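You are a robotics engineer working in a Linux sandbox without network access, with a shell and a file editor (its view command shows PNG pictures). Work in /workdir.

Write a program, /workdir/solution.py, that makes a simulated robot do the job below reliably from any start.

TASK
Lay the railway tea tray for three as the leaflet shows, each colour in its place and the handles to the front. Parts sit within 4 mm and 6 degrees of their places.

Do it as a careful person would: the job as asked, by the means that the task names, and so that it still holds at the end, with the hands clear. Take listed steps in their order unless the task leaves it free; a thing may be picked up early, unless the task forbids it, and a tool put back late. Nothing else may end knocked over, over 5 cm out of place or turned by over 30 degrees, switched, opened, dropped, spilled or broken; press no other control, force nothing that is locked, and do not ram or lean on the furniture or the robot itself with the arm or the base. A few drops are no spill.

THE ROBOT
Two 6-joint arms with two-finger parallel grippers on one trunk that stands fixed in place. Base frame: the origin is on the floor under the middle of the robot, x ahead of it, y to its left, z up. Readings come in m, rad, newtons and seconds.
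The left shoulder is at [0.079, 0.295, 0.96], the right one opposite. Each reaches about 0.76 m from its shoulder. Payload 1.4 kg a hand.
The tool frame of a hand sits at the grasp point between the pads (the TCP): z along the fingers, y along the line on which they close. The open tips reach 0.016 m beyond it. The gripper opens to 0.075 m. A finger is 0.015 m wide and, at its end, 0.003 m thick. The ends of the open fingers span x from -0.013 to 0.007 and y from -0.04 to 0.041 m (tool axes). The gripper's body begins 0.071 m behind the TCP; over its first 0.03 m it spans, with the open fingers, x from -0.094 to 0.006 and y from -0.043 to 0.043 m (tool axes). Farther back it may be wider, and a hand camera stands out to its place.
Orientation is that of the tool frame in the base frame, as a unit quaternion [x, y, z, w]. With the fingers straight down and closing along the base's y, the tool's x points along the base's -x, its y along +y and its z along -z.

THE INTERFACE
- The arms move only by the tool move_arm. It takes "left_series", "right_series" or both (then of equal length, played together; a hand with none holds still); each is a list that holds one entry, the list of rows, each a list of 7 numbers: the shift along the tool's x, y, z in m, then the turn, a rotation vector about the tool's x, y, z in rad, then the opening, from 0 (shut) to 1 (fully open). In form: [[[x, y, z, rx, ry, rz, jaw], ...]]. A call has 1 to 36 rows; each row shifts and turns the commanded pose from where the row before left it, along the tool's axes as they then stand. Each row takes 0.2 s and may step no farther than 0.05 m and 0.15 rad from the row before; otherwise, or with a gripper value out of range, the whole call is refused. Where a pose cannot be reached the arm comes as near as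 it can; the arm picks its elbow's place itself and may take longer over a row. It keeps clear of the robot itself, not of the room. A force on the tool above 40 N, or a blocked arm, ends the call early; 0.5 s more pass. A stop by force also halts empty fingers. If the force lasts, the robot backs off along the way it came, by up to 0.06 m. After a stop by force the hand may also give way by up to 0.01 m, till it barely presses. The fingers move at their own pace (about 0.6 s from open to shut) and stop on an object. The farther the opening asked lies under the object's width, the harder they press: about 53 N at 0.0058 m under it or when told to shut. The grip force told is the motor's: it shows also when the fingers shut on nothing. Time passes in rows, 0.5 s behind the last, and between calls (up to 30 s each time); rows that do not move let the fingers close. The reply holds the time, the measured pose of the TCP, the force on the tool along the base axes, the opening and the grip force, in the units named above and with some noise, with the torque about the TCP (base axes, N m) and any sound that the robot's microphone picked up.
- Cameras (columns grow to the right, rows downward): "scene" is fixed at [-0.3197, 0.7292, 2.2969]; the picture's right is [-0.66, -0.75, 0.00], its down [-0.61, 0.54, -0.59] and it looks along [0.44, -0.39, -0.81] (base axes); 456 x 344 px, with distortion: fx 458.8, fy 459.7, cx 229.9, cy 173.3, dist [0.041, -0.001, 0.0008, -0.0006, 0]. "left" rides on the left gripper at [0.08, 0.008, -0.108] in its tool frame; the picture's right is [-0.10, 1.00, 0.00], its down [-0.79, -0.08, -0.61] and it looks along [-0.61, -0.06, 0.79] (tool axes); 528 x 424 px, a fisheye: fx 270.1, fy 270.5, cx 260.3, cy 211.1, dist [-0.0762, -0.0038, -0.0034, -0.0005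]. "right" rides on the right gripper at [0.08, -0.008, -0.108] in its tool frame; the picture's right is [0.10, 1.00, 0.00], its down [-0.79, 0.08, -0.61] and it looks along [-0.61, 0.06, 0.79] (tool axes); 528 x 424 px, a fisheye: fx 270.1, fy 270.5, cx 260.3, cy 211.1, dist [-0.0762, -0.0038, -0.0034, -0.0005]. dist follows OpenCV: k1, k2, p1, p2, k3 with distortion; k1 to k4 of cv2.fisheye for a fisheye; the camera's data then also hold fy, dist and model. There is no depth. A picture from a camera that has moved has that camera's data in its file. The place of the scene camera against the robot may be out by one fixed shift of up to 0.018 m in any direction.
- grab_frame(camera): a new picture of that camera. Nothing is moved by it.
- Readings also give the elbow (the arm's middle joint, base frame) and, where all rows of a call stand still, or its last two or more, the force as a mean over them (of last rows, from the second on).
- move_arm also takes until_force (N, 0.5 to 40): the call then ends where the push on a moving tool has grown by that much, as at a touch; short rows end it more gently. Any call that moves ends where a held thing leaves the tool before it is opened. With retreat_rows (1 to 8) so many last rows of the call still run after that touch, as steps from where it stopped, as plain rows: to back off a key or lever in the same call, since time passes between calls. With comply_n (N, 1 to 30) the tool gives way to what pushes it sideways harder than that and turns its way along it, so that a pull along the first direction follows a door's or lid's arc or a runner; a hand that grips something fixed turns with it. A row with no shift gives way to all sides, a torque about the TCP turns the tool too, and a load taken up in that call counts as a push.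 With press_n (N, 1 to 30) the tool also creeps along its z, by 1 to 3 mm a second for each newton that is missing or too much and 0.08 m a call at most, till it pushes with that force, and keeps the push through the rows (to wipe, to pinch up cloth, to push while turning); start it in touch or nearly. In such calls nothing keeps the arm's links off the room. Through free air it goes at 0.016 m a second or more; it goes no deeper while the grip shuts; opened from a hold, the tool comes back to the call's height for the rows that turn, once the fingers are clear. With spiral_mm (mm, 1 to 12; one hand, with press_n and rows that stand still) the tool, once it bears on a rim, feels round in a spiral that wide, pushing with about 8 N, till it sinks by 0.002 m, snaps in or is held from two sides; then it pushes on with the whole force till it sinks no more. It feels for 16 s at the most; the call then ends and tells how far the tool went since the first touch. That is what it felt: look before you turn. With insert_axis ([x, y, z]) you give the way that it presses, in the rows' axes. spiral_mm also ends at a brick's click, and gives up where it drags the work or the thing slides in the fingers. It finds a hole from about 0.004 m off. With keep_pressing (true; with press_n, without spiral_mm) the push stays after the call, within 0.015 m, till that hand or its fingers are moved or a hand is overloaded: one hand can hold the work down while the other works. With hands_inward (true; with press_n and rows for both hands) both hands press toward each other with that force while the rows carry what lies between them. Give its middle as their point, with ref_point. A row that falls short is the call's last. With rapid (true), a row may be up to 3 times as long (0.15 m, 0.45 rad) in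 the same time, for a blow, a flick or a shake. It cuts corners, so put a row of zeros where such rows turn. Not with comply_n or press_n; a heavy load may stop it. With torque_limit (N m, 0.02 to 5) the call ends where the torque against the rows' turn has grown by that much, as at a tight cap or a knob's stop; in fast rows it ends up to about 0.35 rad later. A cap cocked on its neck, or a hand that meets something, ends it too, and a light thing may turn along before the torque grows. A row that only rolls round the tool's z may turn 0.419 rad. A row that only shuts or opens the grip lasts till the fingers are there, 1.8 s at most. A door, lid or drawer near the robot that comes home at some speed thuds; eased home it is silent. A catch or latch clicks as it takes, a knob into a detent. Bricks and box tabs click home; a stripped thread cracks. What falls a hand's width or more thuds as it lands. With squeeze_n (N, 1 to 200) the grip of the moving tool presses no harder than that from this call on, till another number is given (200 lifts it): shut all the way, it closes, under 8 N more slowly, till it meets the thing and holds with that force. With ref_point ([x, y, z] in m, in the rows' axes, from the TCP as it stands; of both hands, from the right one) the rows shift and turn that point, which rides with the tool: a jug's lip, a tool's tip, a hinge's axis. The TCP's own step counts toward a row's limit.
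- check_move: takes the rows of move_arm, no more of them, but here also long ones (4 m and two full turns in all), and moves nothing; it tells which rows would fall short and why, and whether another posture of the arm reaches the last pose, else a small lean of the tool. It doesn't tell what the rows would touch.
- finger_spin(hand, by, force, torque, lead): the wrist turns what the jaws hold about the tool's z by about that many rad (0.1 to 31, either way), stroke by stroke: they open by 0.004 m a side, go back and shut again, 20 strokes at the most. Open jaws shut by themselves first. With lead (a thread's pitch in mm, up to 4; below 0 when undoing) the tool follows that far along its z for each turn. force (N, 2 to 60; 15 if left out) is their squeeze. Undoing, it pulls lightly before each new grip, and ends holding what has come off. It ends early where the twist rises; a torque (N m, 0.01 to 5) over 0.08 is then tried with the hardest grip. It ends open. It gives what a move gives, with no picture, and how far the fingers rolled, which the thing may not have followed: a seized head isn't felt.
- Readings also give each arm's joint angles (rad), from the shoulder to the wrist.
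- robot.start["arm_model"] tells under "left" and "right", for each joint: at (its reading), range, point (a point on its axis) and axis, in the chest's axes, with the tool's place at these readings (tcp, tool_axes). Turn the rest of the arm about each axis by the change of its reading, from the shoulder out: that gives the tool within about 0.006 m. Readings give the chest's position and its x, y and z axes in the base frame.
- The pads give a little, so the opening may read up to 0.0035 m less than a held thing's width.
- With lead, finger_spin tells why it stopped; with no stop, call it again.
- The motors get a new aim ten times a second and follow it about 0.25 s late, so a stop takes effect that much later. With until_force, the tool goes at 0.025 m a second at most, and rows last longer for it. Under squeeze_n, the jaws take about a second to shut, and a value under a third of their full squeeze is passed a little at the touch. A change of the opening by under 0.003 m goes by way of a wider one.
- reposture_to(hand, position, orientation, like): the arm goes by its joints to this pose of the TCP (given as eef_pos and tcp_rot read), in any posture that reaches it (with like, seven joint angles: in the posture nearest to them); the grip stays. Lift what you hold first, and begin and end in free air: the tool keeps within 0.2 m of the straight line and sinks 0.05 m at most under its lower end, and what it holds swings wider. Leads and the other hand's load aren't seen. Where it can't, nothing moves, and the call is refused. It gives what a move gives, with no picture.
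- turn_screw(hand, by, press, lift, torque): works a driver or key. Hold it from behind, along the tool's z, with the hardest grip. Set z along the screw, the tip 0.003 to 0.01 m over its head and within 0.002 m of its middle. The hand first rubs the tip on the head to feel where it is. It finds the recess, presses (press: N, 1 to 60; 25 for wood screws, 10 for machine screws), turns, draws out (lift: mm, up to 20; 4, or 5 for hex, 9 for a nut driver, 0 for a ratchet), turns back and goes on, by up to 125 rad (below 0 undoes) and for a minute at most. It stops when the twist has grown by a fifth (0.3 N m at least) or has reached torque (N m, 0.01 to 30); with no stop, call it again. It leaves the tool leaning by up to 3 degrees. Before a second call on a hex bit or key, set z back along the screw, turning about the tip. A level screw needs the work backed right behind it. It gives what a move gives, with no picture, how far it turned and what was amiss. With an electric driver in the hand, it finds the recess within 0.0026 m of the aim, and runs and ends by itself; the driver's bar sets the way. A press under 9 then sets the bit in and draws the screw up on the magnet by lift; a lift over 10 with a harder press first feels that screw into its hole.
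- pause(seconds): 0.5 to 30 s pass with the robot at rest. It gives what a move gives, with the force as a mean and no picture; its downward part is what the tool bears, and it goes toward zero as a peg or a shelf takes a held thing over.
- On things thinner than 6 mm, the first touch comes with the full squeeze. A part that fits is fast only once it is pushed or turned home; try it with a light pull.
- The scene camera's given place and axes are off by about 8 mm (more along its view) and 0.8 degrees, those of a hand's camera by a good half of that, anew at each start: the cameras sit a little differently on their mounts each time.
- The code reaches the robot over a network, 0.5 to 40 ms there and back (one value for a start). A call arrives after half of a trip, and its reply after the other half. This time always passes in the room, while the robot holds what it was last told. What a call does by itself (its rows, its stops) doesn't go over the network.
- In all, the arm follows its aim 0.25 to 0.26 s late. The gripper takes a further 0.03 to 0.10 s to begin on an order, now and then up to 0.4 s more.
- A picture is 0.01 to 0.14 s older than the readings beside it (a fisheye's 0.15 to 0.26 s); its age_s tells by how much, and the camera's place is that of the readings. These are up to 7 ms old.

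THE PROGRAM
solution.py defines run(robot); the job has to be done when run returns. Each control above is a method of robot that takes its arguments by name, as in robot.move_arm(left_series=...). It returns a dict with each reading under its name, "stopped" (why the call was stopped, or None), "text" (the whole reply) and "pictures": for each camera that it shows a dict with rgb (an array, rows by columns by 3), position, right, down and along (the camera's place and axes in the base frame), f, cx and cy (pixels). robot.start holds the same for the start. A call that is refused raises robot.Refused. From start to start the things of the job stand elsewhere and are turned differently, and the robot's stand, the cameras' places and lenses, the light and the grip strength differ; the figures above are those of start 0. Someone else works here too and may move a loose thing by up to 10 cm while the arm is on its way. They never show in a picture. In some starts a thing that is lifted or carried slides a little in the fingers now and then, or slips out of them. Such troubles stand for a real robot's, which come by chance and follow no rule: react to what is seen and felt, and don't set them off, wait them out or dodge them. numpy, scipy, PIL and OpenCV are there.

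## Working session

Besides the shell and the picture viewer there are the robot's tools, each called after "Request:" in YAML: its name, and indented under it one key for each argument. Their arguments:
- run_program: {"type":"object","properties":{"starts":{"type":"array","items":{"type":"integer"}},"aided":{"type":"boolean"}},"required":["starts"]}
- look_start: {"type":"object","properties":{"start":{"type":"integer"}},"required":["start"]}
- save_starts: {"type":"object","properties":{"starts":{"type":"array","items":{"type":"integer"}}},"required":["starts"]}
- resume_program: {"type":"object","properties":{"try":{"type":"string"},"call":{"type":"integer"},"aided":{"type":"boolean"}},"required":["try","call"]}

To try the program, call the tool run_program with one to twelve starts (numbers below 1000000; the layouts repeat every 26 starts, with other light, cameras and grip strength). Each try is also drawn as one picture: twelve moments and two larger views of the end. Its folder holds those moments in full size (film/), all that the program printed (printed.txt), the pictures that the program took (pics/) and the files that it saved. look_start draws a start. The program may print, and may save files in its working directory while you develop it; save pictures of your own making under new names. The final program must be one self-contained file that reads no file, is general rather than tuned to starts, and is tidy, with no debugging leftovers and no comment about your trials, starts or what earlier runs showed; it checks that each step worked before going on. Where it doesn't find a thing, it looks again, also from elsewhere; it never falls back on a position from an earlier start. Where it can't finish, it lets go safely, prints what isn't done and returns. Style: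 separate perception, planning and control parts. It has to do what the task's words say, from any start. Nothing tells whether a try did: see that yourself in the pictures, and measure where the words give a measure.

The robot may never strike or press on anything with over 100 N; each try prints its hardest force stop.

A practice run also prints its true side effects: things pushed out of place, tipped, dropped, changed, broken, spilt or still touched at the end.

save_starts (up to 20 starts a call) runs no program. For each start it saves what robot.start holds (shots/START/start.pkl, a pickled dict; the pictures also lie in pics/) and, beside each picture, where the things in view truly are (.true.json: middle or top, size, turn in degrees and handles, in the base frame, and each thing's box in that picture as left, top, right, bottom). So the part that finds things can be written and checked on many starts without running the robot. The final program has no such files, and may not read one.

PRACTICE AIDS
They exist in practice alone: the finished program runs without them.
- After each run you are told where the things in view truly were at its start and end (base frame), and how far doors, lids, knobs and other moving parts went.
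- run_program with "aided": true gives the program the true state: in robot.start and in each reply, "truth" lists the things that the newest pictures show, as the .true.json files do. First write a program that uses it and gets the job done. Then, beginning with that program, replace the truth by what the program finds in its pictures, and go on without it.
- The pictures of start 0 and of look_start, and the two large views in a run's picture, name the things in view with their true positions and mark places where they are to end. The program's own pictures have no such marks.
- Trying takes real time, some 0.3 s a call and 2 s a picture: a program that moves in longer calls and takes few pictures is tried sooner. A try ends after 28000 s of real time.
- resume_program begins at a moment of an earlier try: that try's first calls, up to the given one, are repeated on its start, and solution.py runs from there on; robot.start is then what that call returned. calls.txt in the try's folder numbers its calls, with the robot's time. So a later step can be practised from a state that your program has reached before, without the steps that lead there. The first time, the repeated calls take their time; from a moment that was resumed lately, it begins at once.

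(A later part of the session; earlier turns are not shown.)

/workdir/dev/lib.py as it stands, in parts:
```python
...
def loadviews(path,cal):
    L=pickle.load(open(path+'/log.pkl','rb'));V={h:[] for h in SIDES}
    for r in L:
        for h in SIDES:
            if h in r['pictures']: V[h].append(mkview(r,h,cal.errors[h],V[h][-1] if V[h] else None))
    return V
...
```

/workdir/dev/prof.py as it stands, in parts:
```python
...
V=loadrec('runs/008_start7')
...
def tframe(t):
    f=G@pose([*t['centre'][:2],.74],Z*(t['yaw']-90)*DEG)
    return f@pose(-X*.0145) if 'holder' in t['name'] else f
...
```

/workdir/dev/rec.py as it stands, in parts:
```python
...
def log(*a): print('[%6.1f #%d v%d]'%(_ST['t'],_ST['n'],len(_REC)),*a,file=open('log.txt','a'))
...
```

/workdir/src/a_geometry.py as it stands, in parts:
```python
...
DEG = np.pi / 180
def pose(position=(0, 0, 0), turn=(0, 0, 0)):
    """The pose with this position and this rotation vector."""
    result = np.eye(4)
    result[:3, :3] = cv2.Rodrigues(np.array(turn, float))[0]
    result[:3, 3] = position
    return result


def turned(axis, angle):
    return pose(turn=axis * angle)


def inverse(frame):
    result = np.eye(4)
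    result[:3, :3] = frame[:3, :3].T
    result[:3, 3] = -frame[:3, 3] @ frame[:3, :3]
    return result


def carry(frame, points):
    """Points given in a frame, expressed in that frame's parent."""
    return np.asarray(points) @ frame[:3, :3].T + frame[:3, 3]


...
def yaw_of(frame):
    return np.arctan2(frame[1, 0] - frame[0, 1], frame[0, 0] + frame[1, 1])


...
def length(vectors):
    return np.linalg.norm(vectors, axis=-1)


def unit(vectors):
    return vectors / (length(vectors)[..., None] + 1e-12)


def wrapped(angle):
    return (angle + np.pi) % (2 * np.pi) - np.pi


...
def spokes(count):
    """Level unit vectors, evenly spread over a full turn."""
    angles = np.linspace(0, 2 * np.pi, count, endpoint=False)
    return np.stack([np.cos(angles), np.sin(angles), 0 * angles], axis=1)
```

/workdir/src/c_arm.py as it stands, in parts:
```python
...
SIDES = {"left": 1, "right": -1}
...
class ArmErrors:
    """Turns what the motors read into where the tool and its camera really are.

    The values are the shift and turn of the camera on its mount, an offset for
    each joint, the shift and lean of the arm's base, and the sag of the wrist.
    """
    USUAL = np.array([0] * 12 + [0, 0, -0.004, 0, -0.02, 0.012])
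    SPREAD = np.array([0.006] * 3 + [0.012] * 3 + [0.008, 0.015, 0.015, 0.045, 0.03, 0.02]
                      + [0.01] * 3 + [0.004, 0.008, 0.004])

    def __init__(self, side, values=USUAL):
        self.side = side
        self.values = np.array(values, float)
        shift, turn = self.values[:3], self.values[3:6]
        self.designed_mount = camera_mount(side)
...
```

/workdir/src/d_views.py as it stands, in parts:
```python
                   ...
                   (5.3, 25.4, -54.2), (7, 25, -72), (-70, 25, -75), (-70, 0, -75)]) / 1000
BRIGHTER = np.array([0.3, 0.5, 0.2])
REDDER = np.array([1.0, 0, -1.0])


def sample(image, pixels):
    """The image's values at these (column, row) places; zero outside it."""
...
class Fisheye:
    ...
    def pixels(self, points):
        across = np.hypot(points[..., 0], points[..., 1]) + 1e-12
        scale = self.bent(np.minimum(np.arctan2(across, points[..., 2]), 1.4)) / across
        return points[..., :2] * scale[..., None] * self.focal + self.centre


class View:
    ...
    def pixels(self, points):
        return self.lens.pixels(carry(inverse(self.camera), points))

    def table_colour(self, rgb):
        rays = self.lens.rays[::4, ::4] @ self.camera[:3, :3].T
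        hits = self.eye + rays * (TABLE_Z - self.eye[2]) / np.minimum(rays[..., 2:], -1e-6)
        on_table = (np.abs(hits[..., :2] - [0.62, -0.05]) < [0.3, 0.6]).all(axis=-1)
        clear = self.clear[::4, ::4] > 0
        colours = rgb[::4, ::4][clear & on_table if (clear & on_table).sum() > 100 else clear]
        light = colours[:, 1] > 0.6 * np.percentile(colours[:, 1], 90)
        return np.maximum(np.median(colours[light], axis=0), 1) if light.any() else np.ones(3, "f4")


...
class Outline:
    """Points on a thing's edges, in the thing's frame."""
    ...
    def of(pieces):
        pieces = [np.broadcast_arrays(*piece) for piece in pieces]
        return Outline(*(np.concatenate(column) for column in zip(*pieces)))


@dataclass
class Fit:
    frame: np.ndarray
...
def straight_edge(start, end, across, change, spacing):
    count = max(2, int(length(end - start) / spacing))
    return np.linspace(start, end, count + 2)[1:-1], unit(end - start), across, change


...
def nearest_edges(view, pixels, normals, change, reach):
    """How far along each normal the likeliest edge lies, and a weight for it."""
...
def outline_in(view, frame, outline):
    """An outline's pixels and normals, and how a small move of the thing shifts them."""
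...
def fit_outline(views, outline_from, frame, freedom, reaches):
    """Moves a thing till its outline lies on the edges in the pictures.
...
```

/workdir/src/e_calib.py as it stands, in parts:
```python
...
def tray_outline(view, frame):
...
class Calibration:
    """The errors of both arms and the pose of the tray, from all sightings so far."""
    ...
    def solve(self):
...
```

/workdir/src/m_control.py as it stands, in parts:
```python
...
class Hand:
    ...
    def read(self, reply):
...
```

View /workdir/view/a.png

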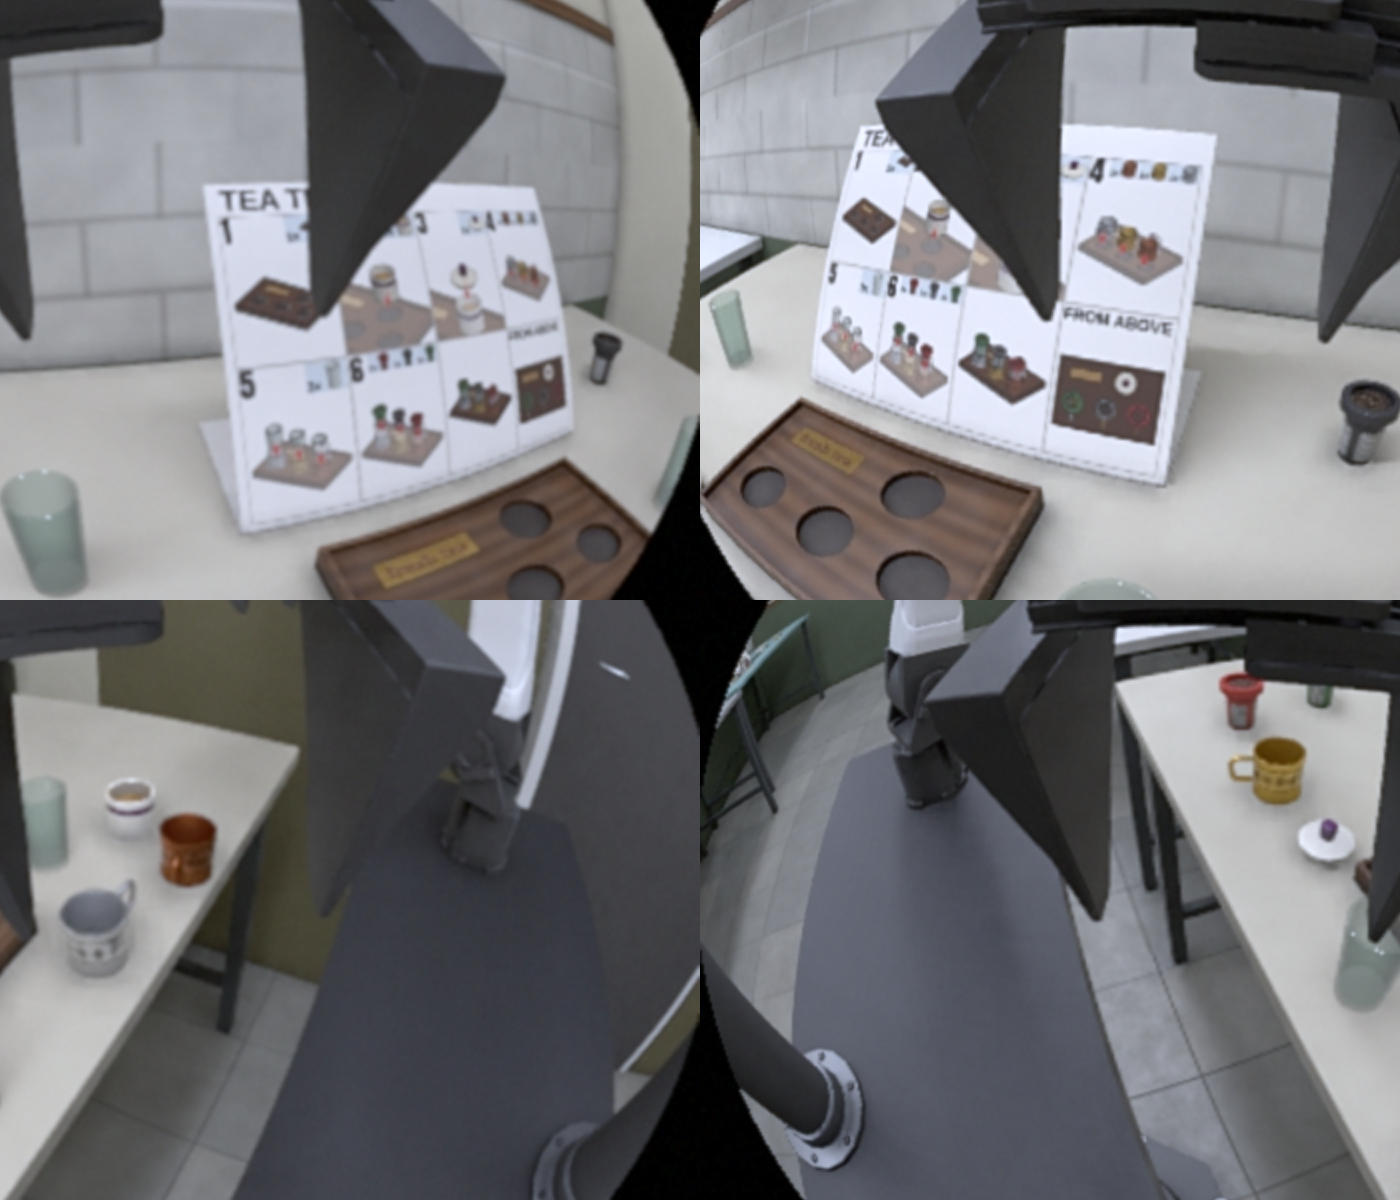

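```bash
cd /workdir && cat > dev/t5.py <<'EOF'
exec(open('/workdir/dev/prof.py').read().split("if __name__")[0])
def ray(k,a,x,y):
    v=V[k];return v.eye,v.camera[:3,:3]@sample(v.lens.rays,np.array([[527-(x+a)/2,423-(y+150)/2]]))[0]
def tri(*rs):
    A=sum(np.eye(3)-np.outer(d,d) for e,d in rs);return np.linalg.solve(A,sum((np.eye(3)-np.outer(d,d))@e for e,d in rs))
for p,q in(((205,185),(162,127)),((535,187),(516,134)),((243,532),(112,383)),((575,432),(466,484))): print(carry(inverse(G),tri(ray(4,356,*p),ray(10,50,*q)))*1e3)
print([t for t in allt if t['name']=='leaflet'])
e,d=ray(2,356,478,250);print('base',e+d*(-.3-e[1])/d[1])
for z in(.88,.89,.9):
  for r in((2,356,238,598),(2,356,300,420),(8,0,460,595),(8,0,365,260),(8,0,148,160)):
    e,d=ray(*r);print((e+d*(z-e[2])/d[2])*1e3,end=' ')
  print()
for r in((2,356,298,145),(2,356,5,590),(8,0,415,85),(8,0,690,570)):
    e,d=ray(*r);print('table',carry(inverse(V[0].tray),e+d*(.74-e[2])/d[2])*1e3)
# colours
cal5=pickle.load(open('dev/cal005.pkl','rb'))
sets=[(V[:18],V[0].tray)]
for s in(1,15):
    c=Calibration();c.errors={h:ArmErrors(h,cal5[s][0][h]) for h in SIDES};W=loadviews(f'runs/005_start{s}',c);sets.append((W['left'][1::2]+W['right'][1::2],cal5[s][1]))
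Zn={'holder':[('in',12,56),('wall',27,33),('foot',28,8)],'pot':[('rim',26,52),('band',28,40),('wall',28,20),('sugar',5,42)],'glass':[('top',12,92),('wall',23,40)],'infuser':[('top',25,67),('side',29,61),('tea',8,65),('mesh',19,22)],'lid':[('disc',20,12),('knob',6,24)]}
S={}
for W,tray in sets:
    for v in W:
        tr=[t for t in v.truth if t['name']=='well tray']
        if not tr: continue
        G=tray@pose(-np.array([*tr[0]['centre'][:2],.74]))
        for t in v.truth:
            k=t['name'].split()[-1]
            if k not in Zn: continue
            f=tframe(t);e=carry(inverse(f),v.eye)
            if length(e)>.55: continue
            o=spokes(24);o=o[o@unit(e*[1,1,0])>.5]
            for n,r,z in Zn[k]+[('shadow',38,0)]:
                px=v.pixels(carry(f,(o*r+Z*z)/1e3));c=sample(v.colour,px)[sample(v.clear,px)>.99]+.02
                S.setdefault((t['name'] if n!='shadow' else '',n),[]).append(np.c_[c.mean(1),np.log(c[:,0]/c[:,1]),np.log(c[:,2]/c[:,1])])
for k in sorted(S):
    a=np.concatenate(S[k])
    if len(a): print('%-28s'%' '.join(k),len(a),*np.percentile(a,(10,50,90),axis=0).T)
EOF
python dev/t5.py
```

```text
[ 821.07  187.46 1004.83]
[ 815.14 -231.18 1006.19]
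[670.38 187.69 741.58]
[ 667.27 -232.25  745.12]
[{'name': 'leaflet', 'centre': [0.767, -0.02, 0.873], 'size': [0.42, 0.193, 0.265], 'yaw': -90.0, 'tilt': 0, 'foot_top_z': [0.74, 1.005]}]
base [ 0.05 -0.3   0.86]
[159.58  49.08 880.  ] [164.68 -53.73 880.  ] [165.48 -96.09 880.  ] [172.94 121.   880.  ] [-52.82 384.12 880.  ] 
[159.71  52.06 890.  ] [164.59 -46.18 890.  ] [166.09 -97.87 890.  ] [173.23 110.11 890.  ] [-43.06 362.2  890.  ] 
[159.84  55.04 900.  ] [164.49 -38.62 900.  ] [166.7  -99.66 900.  ] [173.53  99.23 900.  ] [-33.3  340.29 900.  ] 
table [-218.19 -664.74    0.  ]
table [-218.02   82.21    0.  ]
table [-219.14  649.55    0.  ]
table [-207.22 -116.84    0.  ]
 shadow                      2545 [0.72 0.93 1.12] [-0.01 -0.    0.01] [-0.01  0.    0.01]
black tea infuser mesh       130 [0.34 0.59 0.73] [-0.03 -0.02  0.01] [-0.02  0.04  0.07]
black tea infuser side       118 [0.23 0.25 0.3 ] [-0.05 -0.    0.03] [-0.03  0.08  0.13]
black tea infuser tea        112 [0.22 0.28 0.33] [0.12 0.17 0.21] [-0.18 -0.13 -0.08]
black tea infuser top        115 [0.26 0.3  0.33] [-0.    0.03  0.1 ] [0.   0.06 0.09]
brass glass holder foot      268 [0.35 0.43 0.56] [0.14 0.23 0.25] [-1.01 -0.85 -0.43]
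brass glass holder in        258 [0.25 0.29 1.05] [0.17 0.41 0.49] [-2.3  -1.81 -0.7 ]
brass glass holder wall      266 [0.32 0.52 0.71] [0.12 0.19 0.24] [-0.87 -0.6  -0.32]
copper glass holder foot     69 [0.29 0.37 0.44] [0.3  0.54 0.59] [-0.71 -0.61 -0.19]
copper glass holder in       59 [0.18 0.23 0.51] [0.57 0.78 1.08] [-1.04 -0.84 -0.5 ]
copper glass holder wall     62 [0.25 0.4  0.61] [0.27 0.47 0.56] [-0.6  -0.4  -0.17]
green tea infuser mesh       209 [0.36 0.49 0.7 ] [-0.37 -0.02  0.7 ] [-0.31 -0.05  0.03]
green tea infuser side       202 [0.28 0.33 0.56] [-0.67 -0.51 -0.24] [-0.58 -0.48 -0.22]
green tea infuser tea        194 [0.42 0.5  0.59] [-0.1  -0.06  0.01] [-0.32 -0.23 -0.13]
green tea infuser top        198 [0.51 0.64 0.81] [-0.61 -0.47 -0.34] [-0.41 -0.3  -0.15]
red tea infuser mesh         419 [0.37 0.47 0.64] [-0.    0.15  0.63] [-0.08 -0.02  0.04]
red tea infuser side         404 [0.3  0.36 0.62] [0.51 0.95 1.18] [-0.17 -0.08 -0.  ]
red tea infuser tea          403 [0.37 0.45 0.53] [0.19 0.31 0.44] [-0.08 -0.01  0.04]
red tea infuser top          396 [0.54 0.63 0.84] [0.59 0.88 1.07] [-0.    0.04  0.11]
silver glass holder foot     348 [0.58 0.65 0.73] [-0.02 -0.01  0.  ] [0.   0.03 0.05]
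silver glass holder in       284 [0.45 0.55 0.75] [-0.05 -0.04 -0.03] [0.09 0.11 0.14]
silver glass holder wall     325 [0.44 0.63 0.78] [-0.02 -0.    0.01] [-0.02  0.01  0.03]
sugar pot band               223 [0.39 0.53 0.9 ] [0.01 0.11 0.27] [-0.01  0.09  0.3 ]
sugar pot rim                224 [0.92 1.1  1.36] [-0.02  0.01  0.06] [-0.05  0.02  0.06]
sugar pot sugar              220 [0.57 0.66 0.77] [0.19 0.23 0.26] [-0.44 -0.36 -0.27]
sugar pot wall               218 [0.7  0.91 1.06] [-0.01 -0.    0.02] [-0.04  0.02  0.04]
sugar pot lid disc           83 [1.18 1.36 1.47] [-0.05 -0.03 -0.02] [0.05 0.07 0.08]
sugar pot lid knob           88 [0.35 0.44 0.53] [0.13 0.18 0.23] [0.2  0.28 0.34]
tea glass top                673 [0.66 0.89 0.97] [-0.09 -0.08 -0.07] [-0.03 -0.02  0.01]
tea glass wall               736 [0.59 0.67 0.77] [-0.13 -0.11 -0.07] [-0.05 -0.02 -0.  ]
```

```bash
cd /workdir && cat > src/b_things.py <<'EOF'
# ---------------------------------------------------------------------------
# The things of the job. A thing's frame lies in the middle of its foot, z up.
# ---------------------------------------------------------------------------

TABLE_Z = 0.74
TABLE_BOUNDS = np.array([[-0.22, -0.66], [0.51, 0.66]])  # about the tray

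TRAY_HALF = np.array([0.098, 0.1453])
TRAY_TOP, TRAY_BOTTOM, DECK, WELL_FLOOR = 0.0243, 0.0025, 0.017, 0.011
LABEL = np.array([[0.042, 0.0197, 0.018], [0.068, 0.11, 0.018]])
WELL_RADIUS = 0.029
WELLS = {"left": (-0.026, 0.092), "middle": (-0.026, 0.0), "right": (-0.026, -0.092), "back": (0.052, -0.046)}

LEAFLET_HALF = 0.21
LEAFLET_RISE = np.array([0.149, 0, 0.265])  # from the middle of its lower edge to that of the upper
LEAFLET_DEPTH = 0.2


@dataclass(frozen=True)
class Paint:
    """A range of colours, measured against the table's colour; the hue is in degrees."""
    hue: float
    hue_width: float
    strength: tuple
    light: tuple = (0.08, 2.0)

    def covers(self, colour):
        red, green, blue = np.moveaxis(np.log(colour + 0.02), -1, 0)
        hue, strength = np.arctan2(blue - green, red - green), np.hypot(blue - green, red - green)
        light = colour.mean(axis=-1)
        return ((np.abs(wrapped(hue - self.hue * DEG)) <= self.hue_width * DEG)
                & (self.strength[0] <= strength) & (strength < self.strength[1])
                & (self.light[0] < light) & (light < self.light[1]))


RED, GREEN, BLACK = Paint(-2, 18, (0.4, 3)), Paint(-142, 25, (0.25, 3)), Paint(0, 180, (0, 0.25), (0.05, 0.45))
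BRASS, COPPER = Paint(-78, 14, (0.4, 4)), Paint(-45, 15, (0.5, 3))
SILVER = Paint(112, 35, (0.045, 0.25), (0.3, 1.25))
PURPLE, SUGAR, TINT = Paint(50, 30, (0.1, 1.5)), Paint(-57, 14, (0.25, 0.9), (0.2, 1.2)), Paint(-170, 35, (0.04, 0.25))
WHITE, GREY = Paint(0, 180, (0, 0.15), (0.7, 3)), Paint(0, 180, (0, 0.2), (0.25, 0.85))
TEA = Paint(0, 180, (0, 1), (0.05, 0.7))

# Mixes of red, green and blue in which an edge may show.
ANY, BRIGHTER, REDDER = np.zeros(3), np.array([0.3, 0.5, 0.2]), np.array([1.0, 0, -1.0])
# Ways across a circular edge, as (outward, upward).
OUT, UP, DOWN = (1, 0), (0, 1), (0, -1)


def mm(*values):
    return np.array(values, float) / 1000


@dataclass(frozen=True, eq=False)
class Shape:
    """A turned part. Its profile, circles and handle are given as (radius, height)."""
    profile: np.ndarray
    circles: list  # each with the way across it and the mix of colours that rises that way
    grip: float  # the height at which it is held
    width: float  # between the fingers
    rest: float  # its height over the foot of what it is seated in
    sink: float  # how deep it goes into its seat
    play: float  # the gap all round its foot as it enters the seat
    handle: np.ndarray = field(default_factory=mm)  # stands out along x
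    opaque: bool = True

    @property
    def height(self):
        return self.profile[-1, 1]


PART_RADIUS, WIRE_RADIUS = 0.0295, 0.0029
POT = Shape(mm((27.8, 0), (27.8, 52)),
            [(mm(27.5, 0), OUT, ANY), (mm(27.8, 51.5), OUT, ANY), (mm(24.3, 51.5), OUT, BRIGHTER),
             (mm(27.8, 43.8), UP, BRIGHTER), (mm(27.8, 36.1), DOWN, BRIGHTER)],
            grip=0.038, width=0.056, rest=0, sink=DECK - WELL_FLOOR, play=0.001)
LID = Shape(mm((23, 0), (23, 8), (29.4, 8), (29.4, 10), (8.3, 15), (8.6, 30), (6, 33)),
            [(mm(29.4, 8), OUT, ANY), (mm(29.4, 10), OUT, ANY), (mm(8.3, 15), OUT, BRIGHTER)],
            grip=0.029, width=0.017, rest=0.044, sink=0.008, play=0.0013)
HOLDER = Shape(mm((27.8, 0), (27.8, 8), (26, 14), (28.8, 56)),
               [(mm(27.8, 0), OUT, ANY), (mm(28.8, 55.5), OUT, ANY), (mm(27, 55.5), OUT, BRIGHTER),
                (mm(28.3, 48), UP, BRIGHTER), (mm(28.3, 46), DOWN, BRIGHTER),
                (mm(26.6, 20), UP, BRIGHTER), (mm(26.6, 18), DOWN, BRIGHTER)],
               grip=0.044, width=0.057, rest=0, sink=DECK - WELL_FLOOR, play=0.001,
               handle=mm((30, 49), (47, 49.3), (54.5, 42), (53.5, 26), (47.5, 20), (29, 19.6)))
GLASS = Shape(mm((22.3, 0), (28, 92)),
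              [(mm(22.3, 0), OUT, ANY), (mm(28, 91.5), OUT, ANY), (mm(25.3, 91.5), OUT, ANY)],
              grip=0.081, width=0.055, rest=0.004, sink=0.052, play=0.004, opaque=False)
INFUSER = Shape(mm((17.8, 0), (20.9, 43), (23.5, 56), (28.8, 56), (28.8, 67)),
                [(mm(17.8, 0), OUT, ANY), (mm(28.8, 56.3), OUT, ANY), (mm(28.8, 66.6), OUT, ANY),
                 (mm(21.5, 67), OUT, ANY), (mm(20.9, 42.3), UP, ANY)],
                grip=0.061, width=0.058, rest=0.036, sink=0.056, play=0.006)


@dataclass(frozen=True, eq=False)
class Kind:
    name: str
    shape: Shape
    marks: list  # circles along which a paint shows


def holder(name, inside, outside):
    return Kind(f"{name} holder", HOLDER, [(mm(10, 56), inside), (mm(21, 56), inside), (mm(18, 15), outside)])


def infuser(name, paint):
    return Kind(f"{name} infuser", INFUSER, [(mm(25, 67), paint), (mm(10, 67), TEA)])


SUGAR_POT = Kind("sugar pot", POT, [(mm(8, 40), SUGAR), (mm(28, 40), PURPLE), (mm(26, 52), WHITE)])
POT_LID = Kind("lid", LID, [(mm(4, 24), PURPLE), (mm(21, 12), WHITE)])
TEA_GLASS = Kind("glass", GLASS, [(mm(20, 92), TINT), (mm(17, 40), TINT), (mm(15, 4), TINT)])
HOLDERS = {"left": holder("silver", SILVER, GREY), "middle": holder("brass", BRASS, BRASS),
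           "right": holder("copper", COPPER, COPPER)}
INFUSERS = {"left": infuser("green", GREEN), "middle": infuser("black", BLACK), "right": infuser("red", RED)}


@dataclass(frozen=True, eq=False)
class Seat:
    """The place of a part: in a well of the tray, or in the part of another seat."""
    kind: Kind
    well: str
    below: "Seat" = None

    @property
    def name(self):
        return f"{self.kind.name} ({self.well} well)"

    @property
    def frame(self):
        """Its pose on the tray, turned so that a handle points to the front."""
        if self.below:
            return self.below.frame @ pose(Z * self.kind.shape.rest)
        return pose((*WELLS[self.well], WELL_FLOOR), Z * np.pi)


def leaflet_steps():
    pot = Seat(SUGAR_POT, "back")
    holders = [Seat(kind, well) for well, kind in HOLDERS.items()]
    glasses = [Seat(TEA_GLASS, seat.well, seat) for seat in holders]
    infusers = [Seat(INFUSERS[seat.well], seat.well, seat) for seat in glasses]
    return [pot, Seat(POT_LID, "back", pot), *holders, *glasses, *infusers]


SEATS = leaflet_steps()


@dataclass(eq=False)
class Part:
    kind: Kind
    frame: np.ndarray = None  # where it was last seen
    missing: bool = True
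    seat: Seat = None  # set once it has been seen to sit there

    @property
    def shape(self):
        return self.kind.shape

    @property
    def middle(self):
        return carry(self.frame, Z * self.shape.height / 2)


EOF
python - <<'EOF'
import re
p='/workdir/src/d_views.py';s=open(p).read()
s=s.replace('''BRIGHTER = np.array([0.3, 0.5, 0.2])
REDDER = np.array([1.0, 0, -1.0])
''','')
s=s.replace('''        return Outline(*(np.concatenate(column) for column in zip(*pieces)))
''','''        return Outline(*(np.concatenate(column) for column in zip(*pieces)))

    def without(self, unwanted):
        return Outline(self.points[~unwanted], self.along[~unwanted], self.across[~unwanted], self.change[~unwanted])
''')
s=s.replace('''    def table_colour(self, rgb):''','''    def colours_at(self, points):
        """The colours seen toward these points, and whether the hand leaves them clear."""
        pixels = self.pixels(points)
        return sample(self.colour, pixels), sample(self.clear, pixels) > 0.99

    def table_colour(self, rgb):''')
open(p,'w').write(s)
p='/workdir/src/c_arm.py';s=open(p).read()
s=s.replace("USUAL = np.array([0] * 12 + [0, 0, -0.004, 0, -0.02, 0.012])","USUAL = np.array([0] * 6 + [0, 0.012, 0, 0, 0, 0] + [0, 0, -0.004, 0, -0.015, 0.004])")
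open(p,'w').write(s)
EOF
cat > src/f_parts.py <<'EOF'
# ---------------------------------------------------------------------------
# Perception: the parts and the leaflet
# ---------------------------------------------------------------------------

def hidden_by(shape, eye, points):
    """Which points a part hides from an eye; all is given in the part's frame."""
    rays = unit(eye - points)
    ways = ((Z * shape.height / 2 - points) * rays).sum(axis=1)[:, None] + np.linspace(-0.055, 0.055, 36)
    passed = points[:, None] + rays[:, None] * ways[..., None]
    radius = np.interp(passed[..., 2], shape.profile[:, 1], shape.profile[:, 0], left=0, right=0)
    return ((length(passed[..., :2]) < radius - 0.0002) & (ways > 0.001)).any(axis=1)


def hidden_among(parts, eye, points):
    hidden = np.zeros(len(points), bool)
    for part in parts:
        if (length(np.cross(part.middle - eye, unit(points - eye))) < 0.055).any():
            back = inverse(part.frame)
            hidden |= hidden_by(part.shape, carry(back, eye), carry(back, points))
    return hidden


def side_edges(shape, eye):
    """The lines along which the eye grazes a part's wall."""
    for (low_radius, low), (high_radius, high) in itertools.pairwise(shape.profile):
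        if high - low > 0.007:
            cosine = (low_radius + (high_radius - low_radius) * (eye[2] - low) / (high - low)) / length(eye[:2])
            for sign in (1, -1) if abs(cosine) < 0.9 else ():
                out = turned(Z, np.arctan2(eye[1], eye[0]) + sign * np.arccos(cosine))[:3, 0]
                yield straight_edge(out * low_radius + Z * low, out * high_radius + Z * high, out, ANY, 0.003)


def handle_edges(shape, eye):
    for start, end in itertools.pairwise(X * radius + Z * height for radius, height in shape.handle):
        across = unit(np.cross(end - start, eye - start))
        for out in (across, -across):
            yield straight_edge(start + out * WIRE_RADIUS, end + out * WIRE_RADIUS, out, ANY, 0.003)


def part_outline(shape, view, frame):
    eye, out = carry(inverse(frame), view.eye), spokes(48)
    circles = [(out * radius + Z * height, np.cross(Z, out), out * way[0] + Z * way[1], change)
               for (radius, height), way, change in shape.circles]
    outline = Outline.of([*circles, *side_edges(shape, eye), *handle_edges(shape, eye)])
    return outline.without(hidden_by(shape, eye, outline.points))


def turn_to_handle(views, shape, frame):
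    """Turns a part about its axis so that its handle lies on edges in the pictures."""
    def support(trial):
        found, count = 0, 10
        for view in views:
            eye = carry(inverse(trial), view.eye)
            outline = Outline.of(handle_edges(shape, eye))
            behind = outline.points + unit(outline.points - eye) * 0.15
            outline = outline.without(hidden_by(shape, eye, behind))
            if len(outline.points):
                pixels, normals, _ = outline_in(view, trial, outline)
                found += nearest_edges(view, pixels, normals, outline.change, 2)[1].sum()
                count += sample(view.clear, pixels).sum()
        return found / count

    return max((frame @ turned(Z, yaw) for yaw in np.arange(0, 360, 4) * DEG), key=support)


def nearness(view, points):
    """A weight for what a picture shows of these places: more when near and seen from above."""
    way = view.eye - points
    return np.clip(unit(way)[..., 2] - 0.15, 0, 0.5) / 0.5 * np.minimum(0.35 / length(way), 1.3) ** 2


def likeness(views, kind, frame, others):
    """How well the colours at a pose match a kind (0 to 1), and in about how many good views."""
    shares, seen = [], 0
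    for (radius, height), paint in kind.marks:
        ring = spokes(24) * radius + Z * height
        points, matched, shown = carry(frame, ring), 0, 0
        on_wall = radius >= np.interp(height, *kind.shape.profile.T[::-1])
        for view in views:
            colours, clear = view.colours_at(points)
            clear &= ~hidden_among(others, view.eye, points)
            if on_wall:
                clear &= ~hidden_by(kind.shape, carry(inverse(frame), view.eye), ring)
            weights = clear * nearness(view, points)
            matched, shown = matched + weights @ paint.covers(colours), shown + weights.sum()
        shares.append((matched + 0.25) / (shown + 0.5))
        seen += shown / len(ring) / len(kind.marks)
    return np.prod(shares) ** (1 / len(shares)), seen


def likely_places(views, kinds, ground, cell):
    """For each kind, the places of a grid of ground points where its colours show best."""
    scores = {kind: 1 for kind in kinds}
    offsets = length(np.dstack(np.meshgrid(*[np.arange(-9, 10) * cell] * 2)))
    for height in {circle[1] for kind in kinds for circle, _ in kind.marks}:
        marks = [(kind, circle[0], paint) for kind in kinds for circle, paint in kind.marks if circle[1] == height]
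        matched, shown = {paint: np.zeros(ground.shape[:2]) for _, _, paint in marks}, 0.2
        for view in views:
            colours, clear = view.colours_at(ground + Z * height)
            weights = clear * nearness(view, ground + Z * height)
            shown = shown + weights
            for paint in matched:
                matched[paint][clear] += weights[clear] * paint.covers(colours[clear])
        for kind, radius, paint in marks:
            ring = np.maximum(1 - np.abs(offsets - radius) / cell, 0)
            share = cv2.filter2D(matched[paint] / shown, -1, ring / ring.sum())
            scores[kind] = scores[kind] * np.maximum(share, 0) ** (1 / len(kind.marks))
    places = {}
    for kind, score in scores.items():
        peaks = (score == cv2.dilate(score, np.ones((15, 15)))) & (score > 0.25)
        places[kind] = ground[peaks][np.argsort(-score[peaks])]
    return places


def search_leaflet(views, tray):
    """The pose of the leaflet behind the tray: a sheet that is lighter than what is round it, or None."""
    up = unit(LEAFLET_RISE)
    sides = [straight_edge(LEAFLET_RISE - Y * LEAFLET_HALF, LEAFLET_RISE + Y * LEAFLET_HALF, up, ANY, 0.04),
             straight_edge(-Y * LEAFLET_HALF + Z * 0.004, Y * LEAFLET_HALF + Z * 0.004, -up, ANY, 0.06)]
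    sides += [straight_edge(out * LEAFLET_HALF, out * LEAFLET_HALF + LEAFLET_RISE, out, ANY, 0.03) for out in (Y, -Y)]
    border = Outline.of(sides)
    shifts = np.array(list(itertools.product(np.arange(0.08, 0.33, 0.006), np.arange(-0.22, 0.22, 0.006), [0])))
    best, frame = 0.04, None
    for yaw in np.arange(-16, 17, 2) * DEG:
        contrast, shown = 0, 20
        for view in views:
            (inner, inner_clear), (outer, outer_clear) = (
                view.colours_at(carry(tray, shifts[:, None] + carry(turned(Z, yaw), border.points + way * border.across)))
                for way in (-0.005, 0.005))
            clear = inner_clear & outer_clear
            contrast = contrast + (np.clip(inner[..., 2] - outer[..., 2], -0.15, 0.15) * clear).sum(axis=1)
            shown = shown + clear.sum(axis=1)
        scores = contrast / shown
        if scores.max() > best:
            best, frame = scores.max(), tray @ pose(shifts[scores.argmax()], Z * yaw)
    return frame


EOF
cat > src/g_scene.py <<'EOF'
# ---------------------------------------------------------------------------
# Perception: what stands where
# ---------------------------------------------------------------------------

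class Scene:
    """Keeps track of the parts from picture to picture."""
    CELL = 0.004

    def __init__(self, calibration):
        self.calibration = calibration
        self.parts = [Part(seat.kind) for seat in SEATS]
        self.leaflet = None
        self.survey = []

    @property
    def tray(self):
        return self.calibration.tray

    def known(self, but=None):
        return [part for part in self.parts if not part.missing and part is not but]

    def seated(self, seat):
        return next((part for part in self.parts if part.seat is seat), None)

    def ground_height(self, points):
        on_tray = (np.abs(carry(inverse(self.tray), points)[..., :2]) < TRAY_HALF).all(axis=-1)
        return TABLE_Z + DECK * on_tray

    def ground(self, cell, margin=0.0):
        """A grid of points on the table and the tray."""
        x, y = np.meshgrid(*(np.arange(low + margin, high - margin, cell) for low, high in TABLE_BOUNDS.T))
        points = carry(self.tray, np.dstack([x, y, 0 * x]))
        points[..., 2] = self.ground_height(points)
        return points

    def is_table(self, points):
        """Whether the survey showed the table's own colour all round these places."""
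        around = points[:, None] + spokes(8) * 0.04
        return (sum(clear & TABLE.covers(colours) for colours, clear in
                    (view.colours_at(around) for view in self.survey)) >= 2).all(axis=1)

    def fit_part(self, views, part, frame, freedom, reaches):
        """Fits a part's outline, leaving out what the tray and other parts hide of it."""
        others = [other for other in self.known(but=part) if other.shape.opaque]

        def outline_from(view, trial):
            outline = part_outline(part.shape, view, trial)
            points = carry(trial, outline.points)
            ground = self.ground_height(points)
            return outline.without(hidden_among(others, view.eye, points) | (points[:, 2] < ground) & (ground > TABLE_Z))

        return fit_outline(views, outline_from, frame, freedom, reaches)

    def fit_standing(self, views, part, frame, shift=0.005, height=0.0005, tilt=0.0):
        """Fits a part that is within about this shift, height and tilt of a pose."""
        reach = max(3, min(round(2 * shift * views[0].lens.focal[0] / length(views[0].eye - frame[:3, 3])), 16))
        freedom = np.diag([shift, shift, height, tilt, tilt, 0.15 * (part.shape is HOLDER)])
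        return self.fit_part(views, part, frame, freedom, (reach, reach // 2 + 2, 4, 3, 2, 2))

    def tray_in(self, view):
        """The tray's pose as this picture alone shows it, or None if it is not where it was."""
        parts = [part for part in self.known() if part.shape.opaque]

        def outline_from(_view, frame):
            outline = tray_outline(view, frame)
            return outline.without(hidden_among(parts, view.eye, carry(frame, outline.points)))

        fit = fit_outline([view], outline_from, self.tray, np.diag([0.0015] * 3 + [0.004] * 3), (6, 4, 2, 2))
        return fit.frame if fit.share > 0.35 or fit.shown < 30 else None

    def check(self, view, held=None):
        """Marks as missing the loose parts that this picture ought to show but does not."""
        for part in self.known(but=held):
            if part.seat is None:
                score, seen = likeness([view], part.kind, part.frame, self.known(but=part))
                part.missing = seen > 0.4 and score < 0.35

    def search(self, views):
        """Looks for the missing parts in these pictures."""
        wanted = {part.kind: part for part in self.parts if part.missing}
        found = []
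        for kind, places in likely_places(views, wanted, self.ground(self.CELL), self.CELL).items():
            for place in [place for place in places if self.is_vacant(place)][:6]:
                best = self.best_views(views, place + Z * kind.shape.height / 2)
                if best:
                    fit = self.fit_standing(best, wanted[kind], pose(place))
                    score, seen = likeness(views, kind, fit.frame, self.known())
                    if score > 0.5 and seen > 0.4 and fit.share > 0.35:
                        found.append((score + fit.share, kind, fit.frame, best))
        for _, kind, frame, best in sorted(found, key=lambda entry: -entry[0]):
            part = next((part for part in self.parts if part.missing and part.kind is kind), None)
            if part and self.is_vacant(frame[:3, 3]):
                if part.shape is HOLDER:
                    frame = self.fit_standing(best, part, turn_to_handle(best, part.shape, frame), 0.001).frame
                part.frame, part.missing = frame, False

    def is_vacant(self, place):
        return all(length((part.middle - place)[:2]) > 0.045 for part in self.known())

    @staticmethod
    def best_views(views, place, count=4):
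        around = place + spokes(8) * 0.04
        worth = [view.colours_at(around)[1].mean() ** 2 * nearness(view, place) for view in views]
        return [views[index] for index in np.argsort(worth)[::-1][:count] if worth[index] > 0.1]


EOF
sed -i 's/^TEA = Paint(0, 180, (0, 1), (0.05, 0.7))/TEA, TABLE = Paint(0, 180, (0, 1), (0.05, 0.7)), Paint(0, 180, (0, 0.05), (0.65, 1.5))/' src/b_things.py
cat > dev/t6.py <<'EOF'
exec(open('/workdir/dev/prof.py').read().split("if __name__")[0])
cal=Calibration();cal.tray=V[0].tray;S=Scene(cal);t=time.time()
S.search(V[:18]);print(time.time()-t)
for p in S.parts:
    if p.missing: print(p.kind.name,'missing');continue
    t=min(allt,key=lambda t:length(tframe(t)[:3,3]-p.frame[:3,3]));d=inverse(tframe(t))@p.frame
    print(p.kind.name,'|',t['name'],d[:3,3]*1e3,round(yaw_of(d)/DEG,1),np.array(likeness(V[:18],p.kind,p.frame,S.known(p))),np.array([a for a,b in (likeness([v],p.kind,p.frame,S.known(p)) for v in V[:20]) if b>.4]))
t=time.time();L=search_leaflet([V[k] for k in(3,4,9,10)],cal.tray);print(time.time()-t,(inverse(G)@L)[:3,3],yaw_of(L))
EOF
python dev/t6.py
```

```text
4.278640031814575
sugar pot | sugar pot [ 0.31  0.91 -0.07] 146.5 [0.61 3.89] [0.57 0.47 0.29 0.73 0.84 0.67]
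lid | sugar pot lid [-1.14 -0.24  0.56] 96.5 [1.   7.34] [0.98 0.99 0.98 0.98 0.99 0.99 0.99 0.99]
silver holder | silver glass holder [ 0.01 -0.23 -1.12] 1.3 [ 0.94 10.35] [0.98 0.98 0.9  0.7  0.87 0.87 0.99 0.94 0.93 0.99 0.89 0.84]
brass holder | brass glass holder [-0.07 -0.59 -0.22] -2.6 [1.   4.16] [0.99 0.99 0.98 0.99]
copper holder | copper glass holder [-0.81  0.21 -1.35] -1.2 [0.98 4.45] [0.91 0.99 0.99 0.97 0.86 0.95]
glass | tea glass [-1.14  0.29  0.53] 123.5 [1.   2.66] [0.98 0.99 0.98]
glass | tea glass [-0.06 -1.03  0.12] 29.5 [0.99 7.65] [0.98 0.99 0.98 0.99 0.99 0.9  0.98 0.99 0.98 0.97]
glass | tea glass [-0.57 -0.23 -0.43] 26.5 [ 0.87 10.46] [0.88 0.75 0.89 0.91 0.81 0.97 0.9  0.83 0.98 0.73 0.79 0.84 0.96]
green infuser | green tea infuser [-0.58 -1.23 -1.17] 135.5 [1.  3.4] [0.98 0.98 0.99 0.99]
black infuser | black tea infuser [0.78 1.64 0.31] -103.5 [0.91 1.19] []
red infuser | red tea infuser [ 0.96  1.65 -0.22] -54.5 [0.97 3.07] [0.99 0.99 0.99]
1.1337194442749023 [ 0.67 -0.02  0.74] -0.008258275761598785
```

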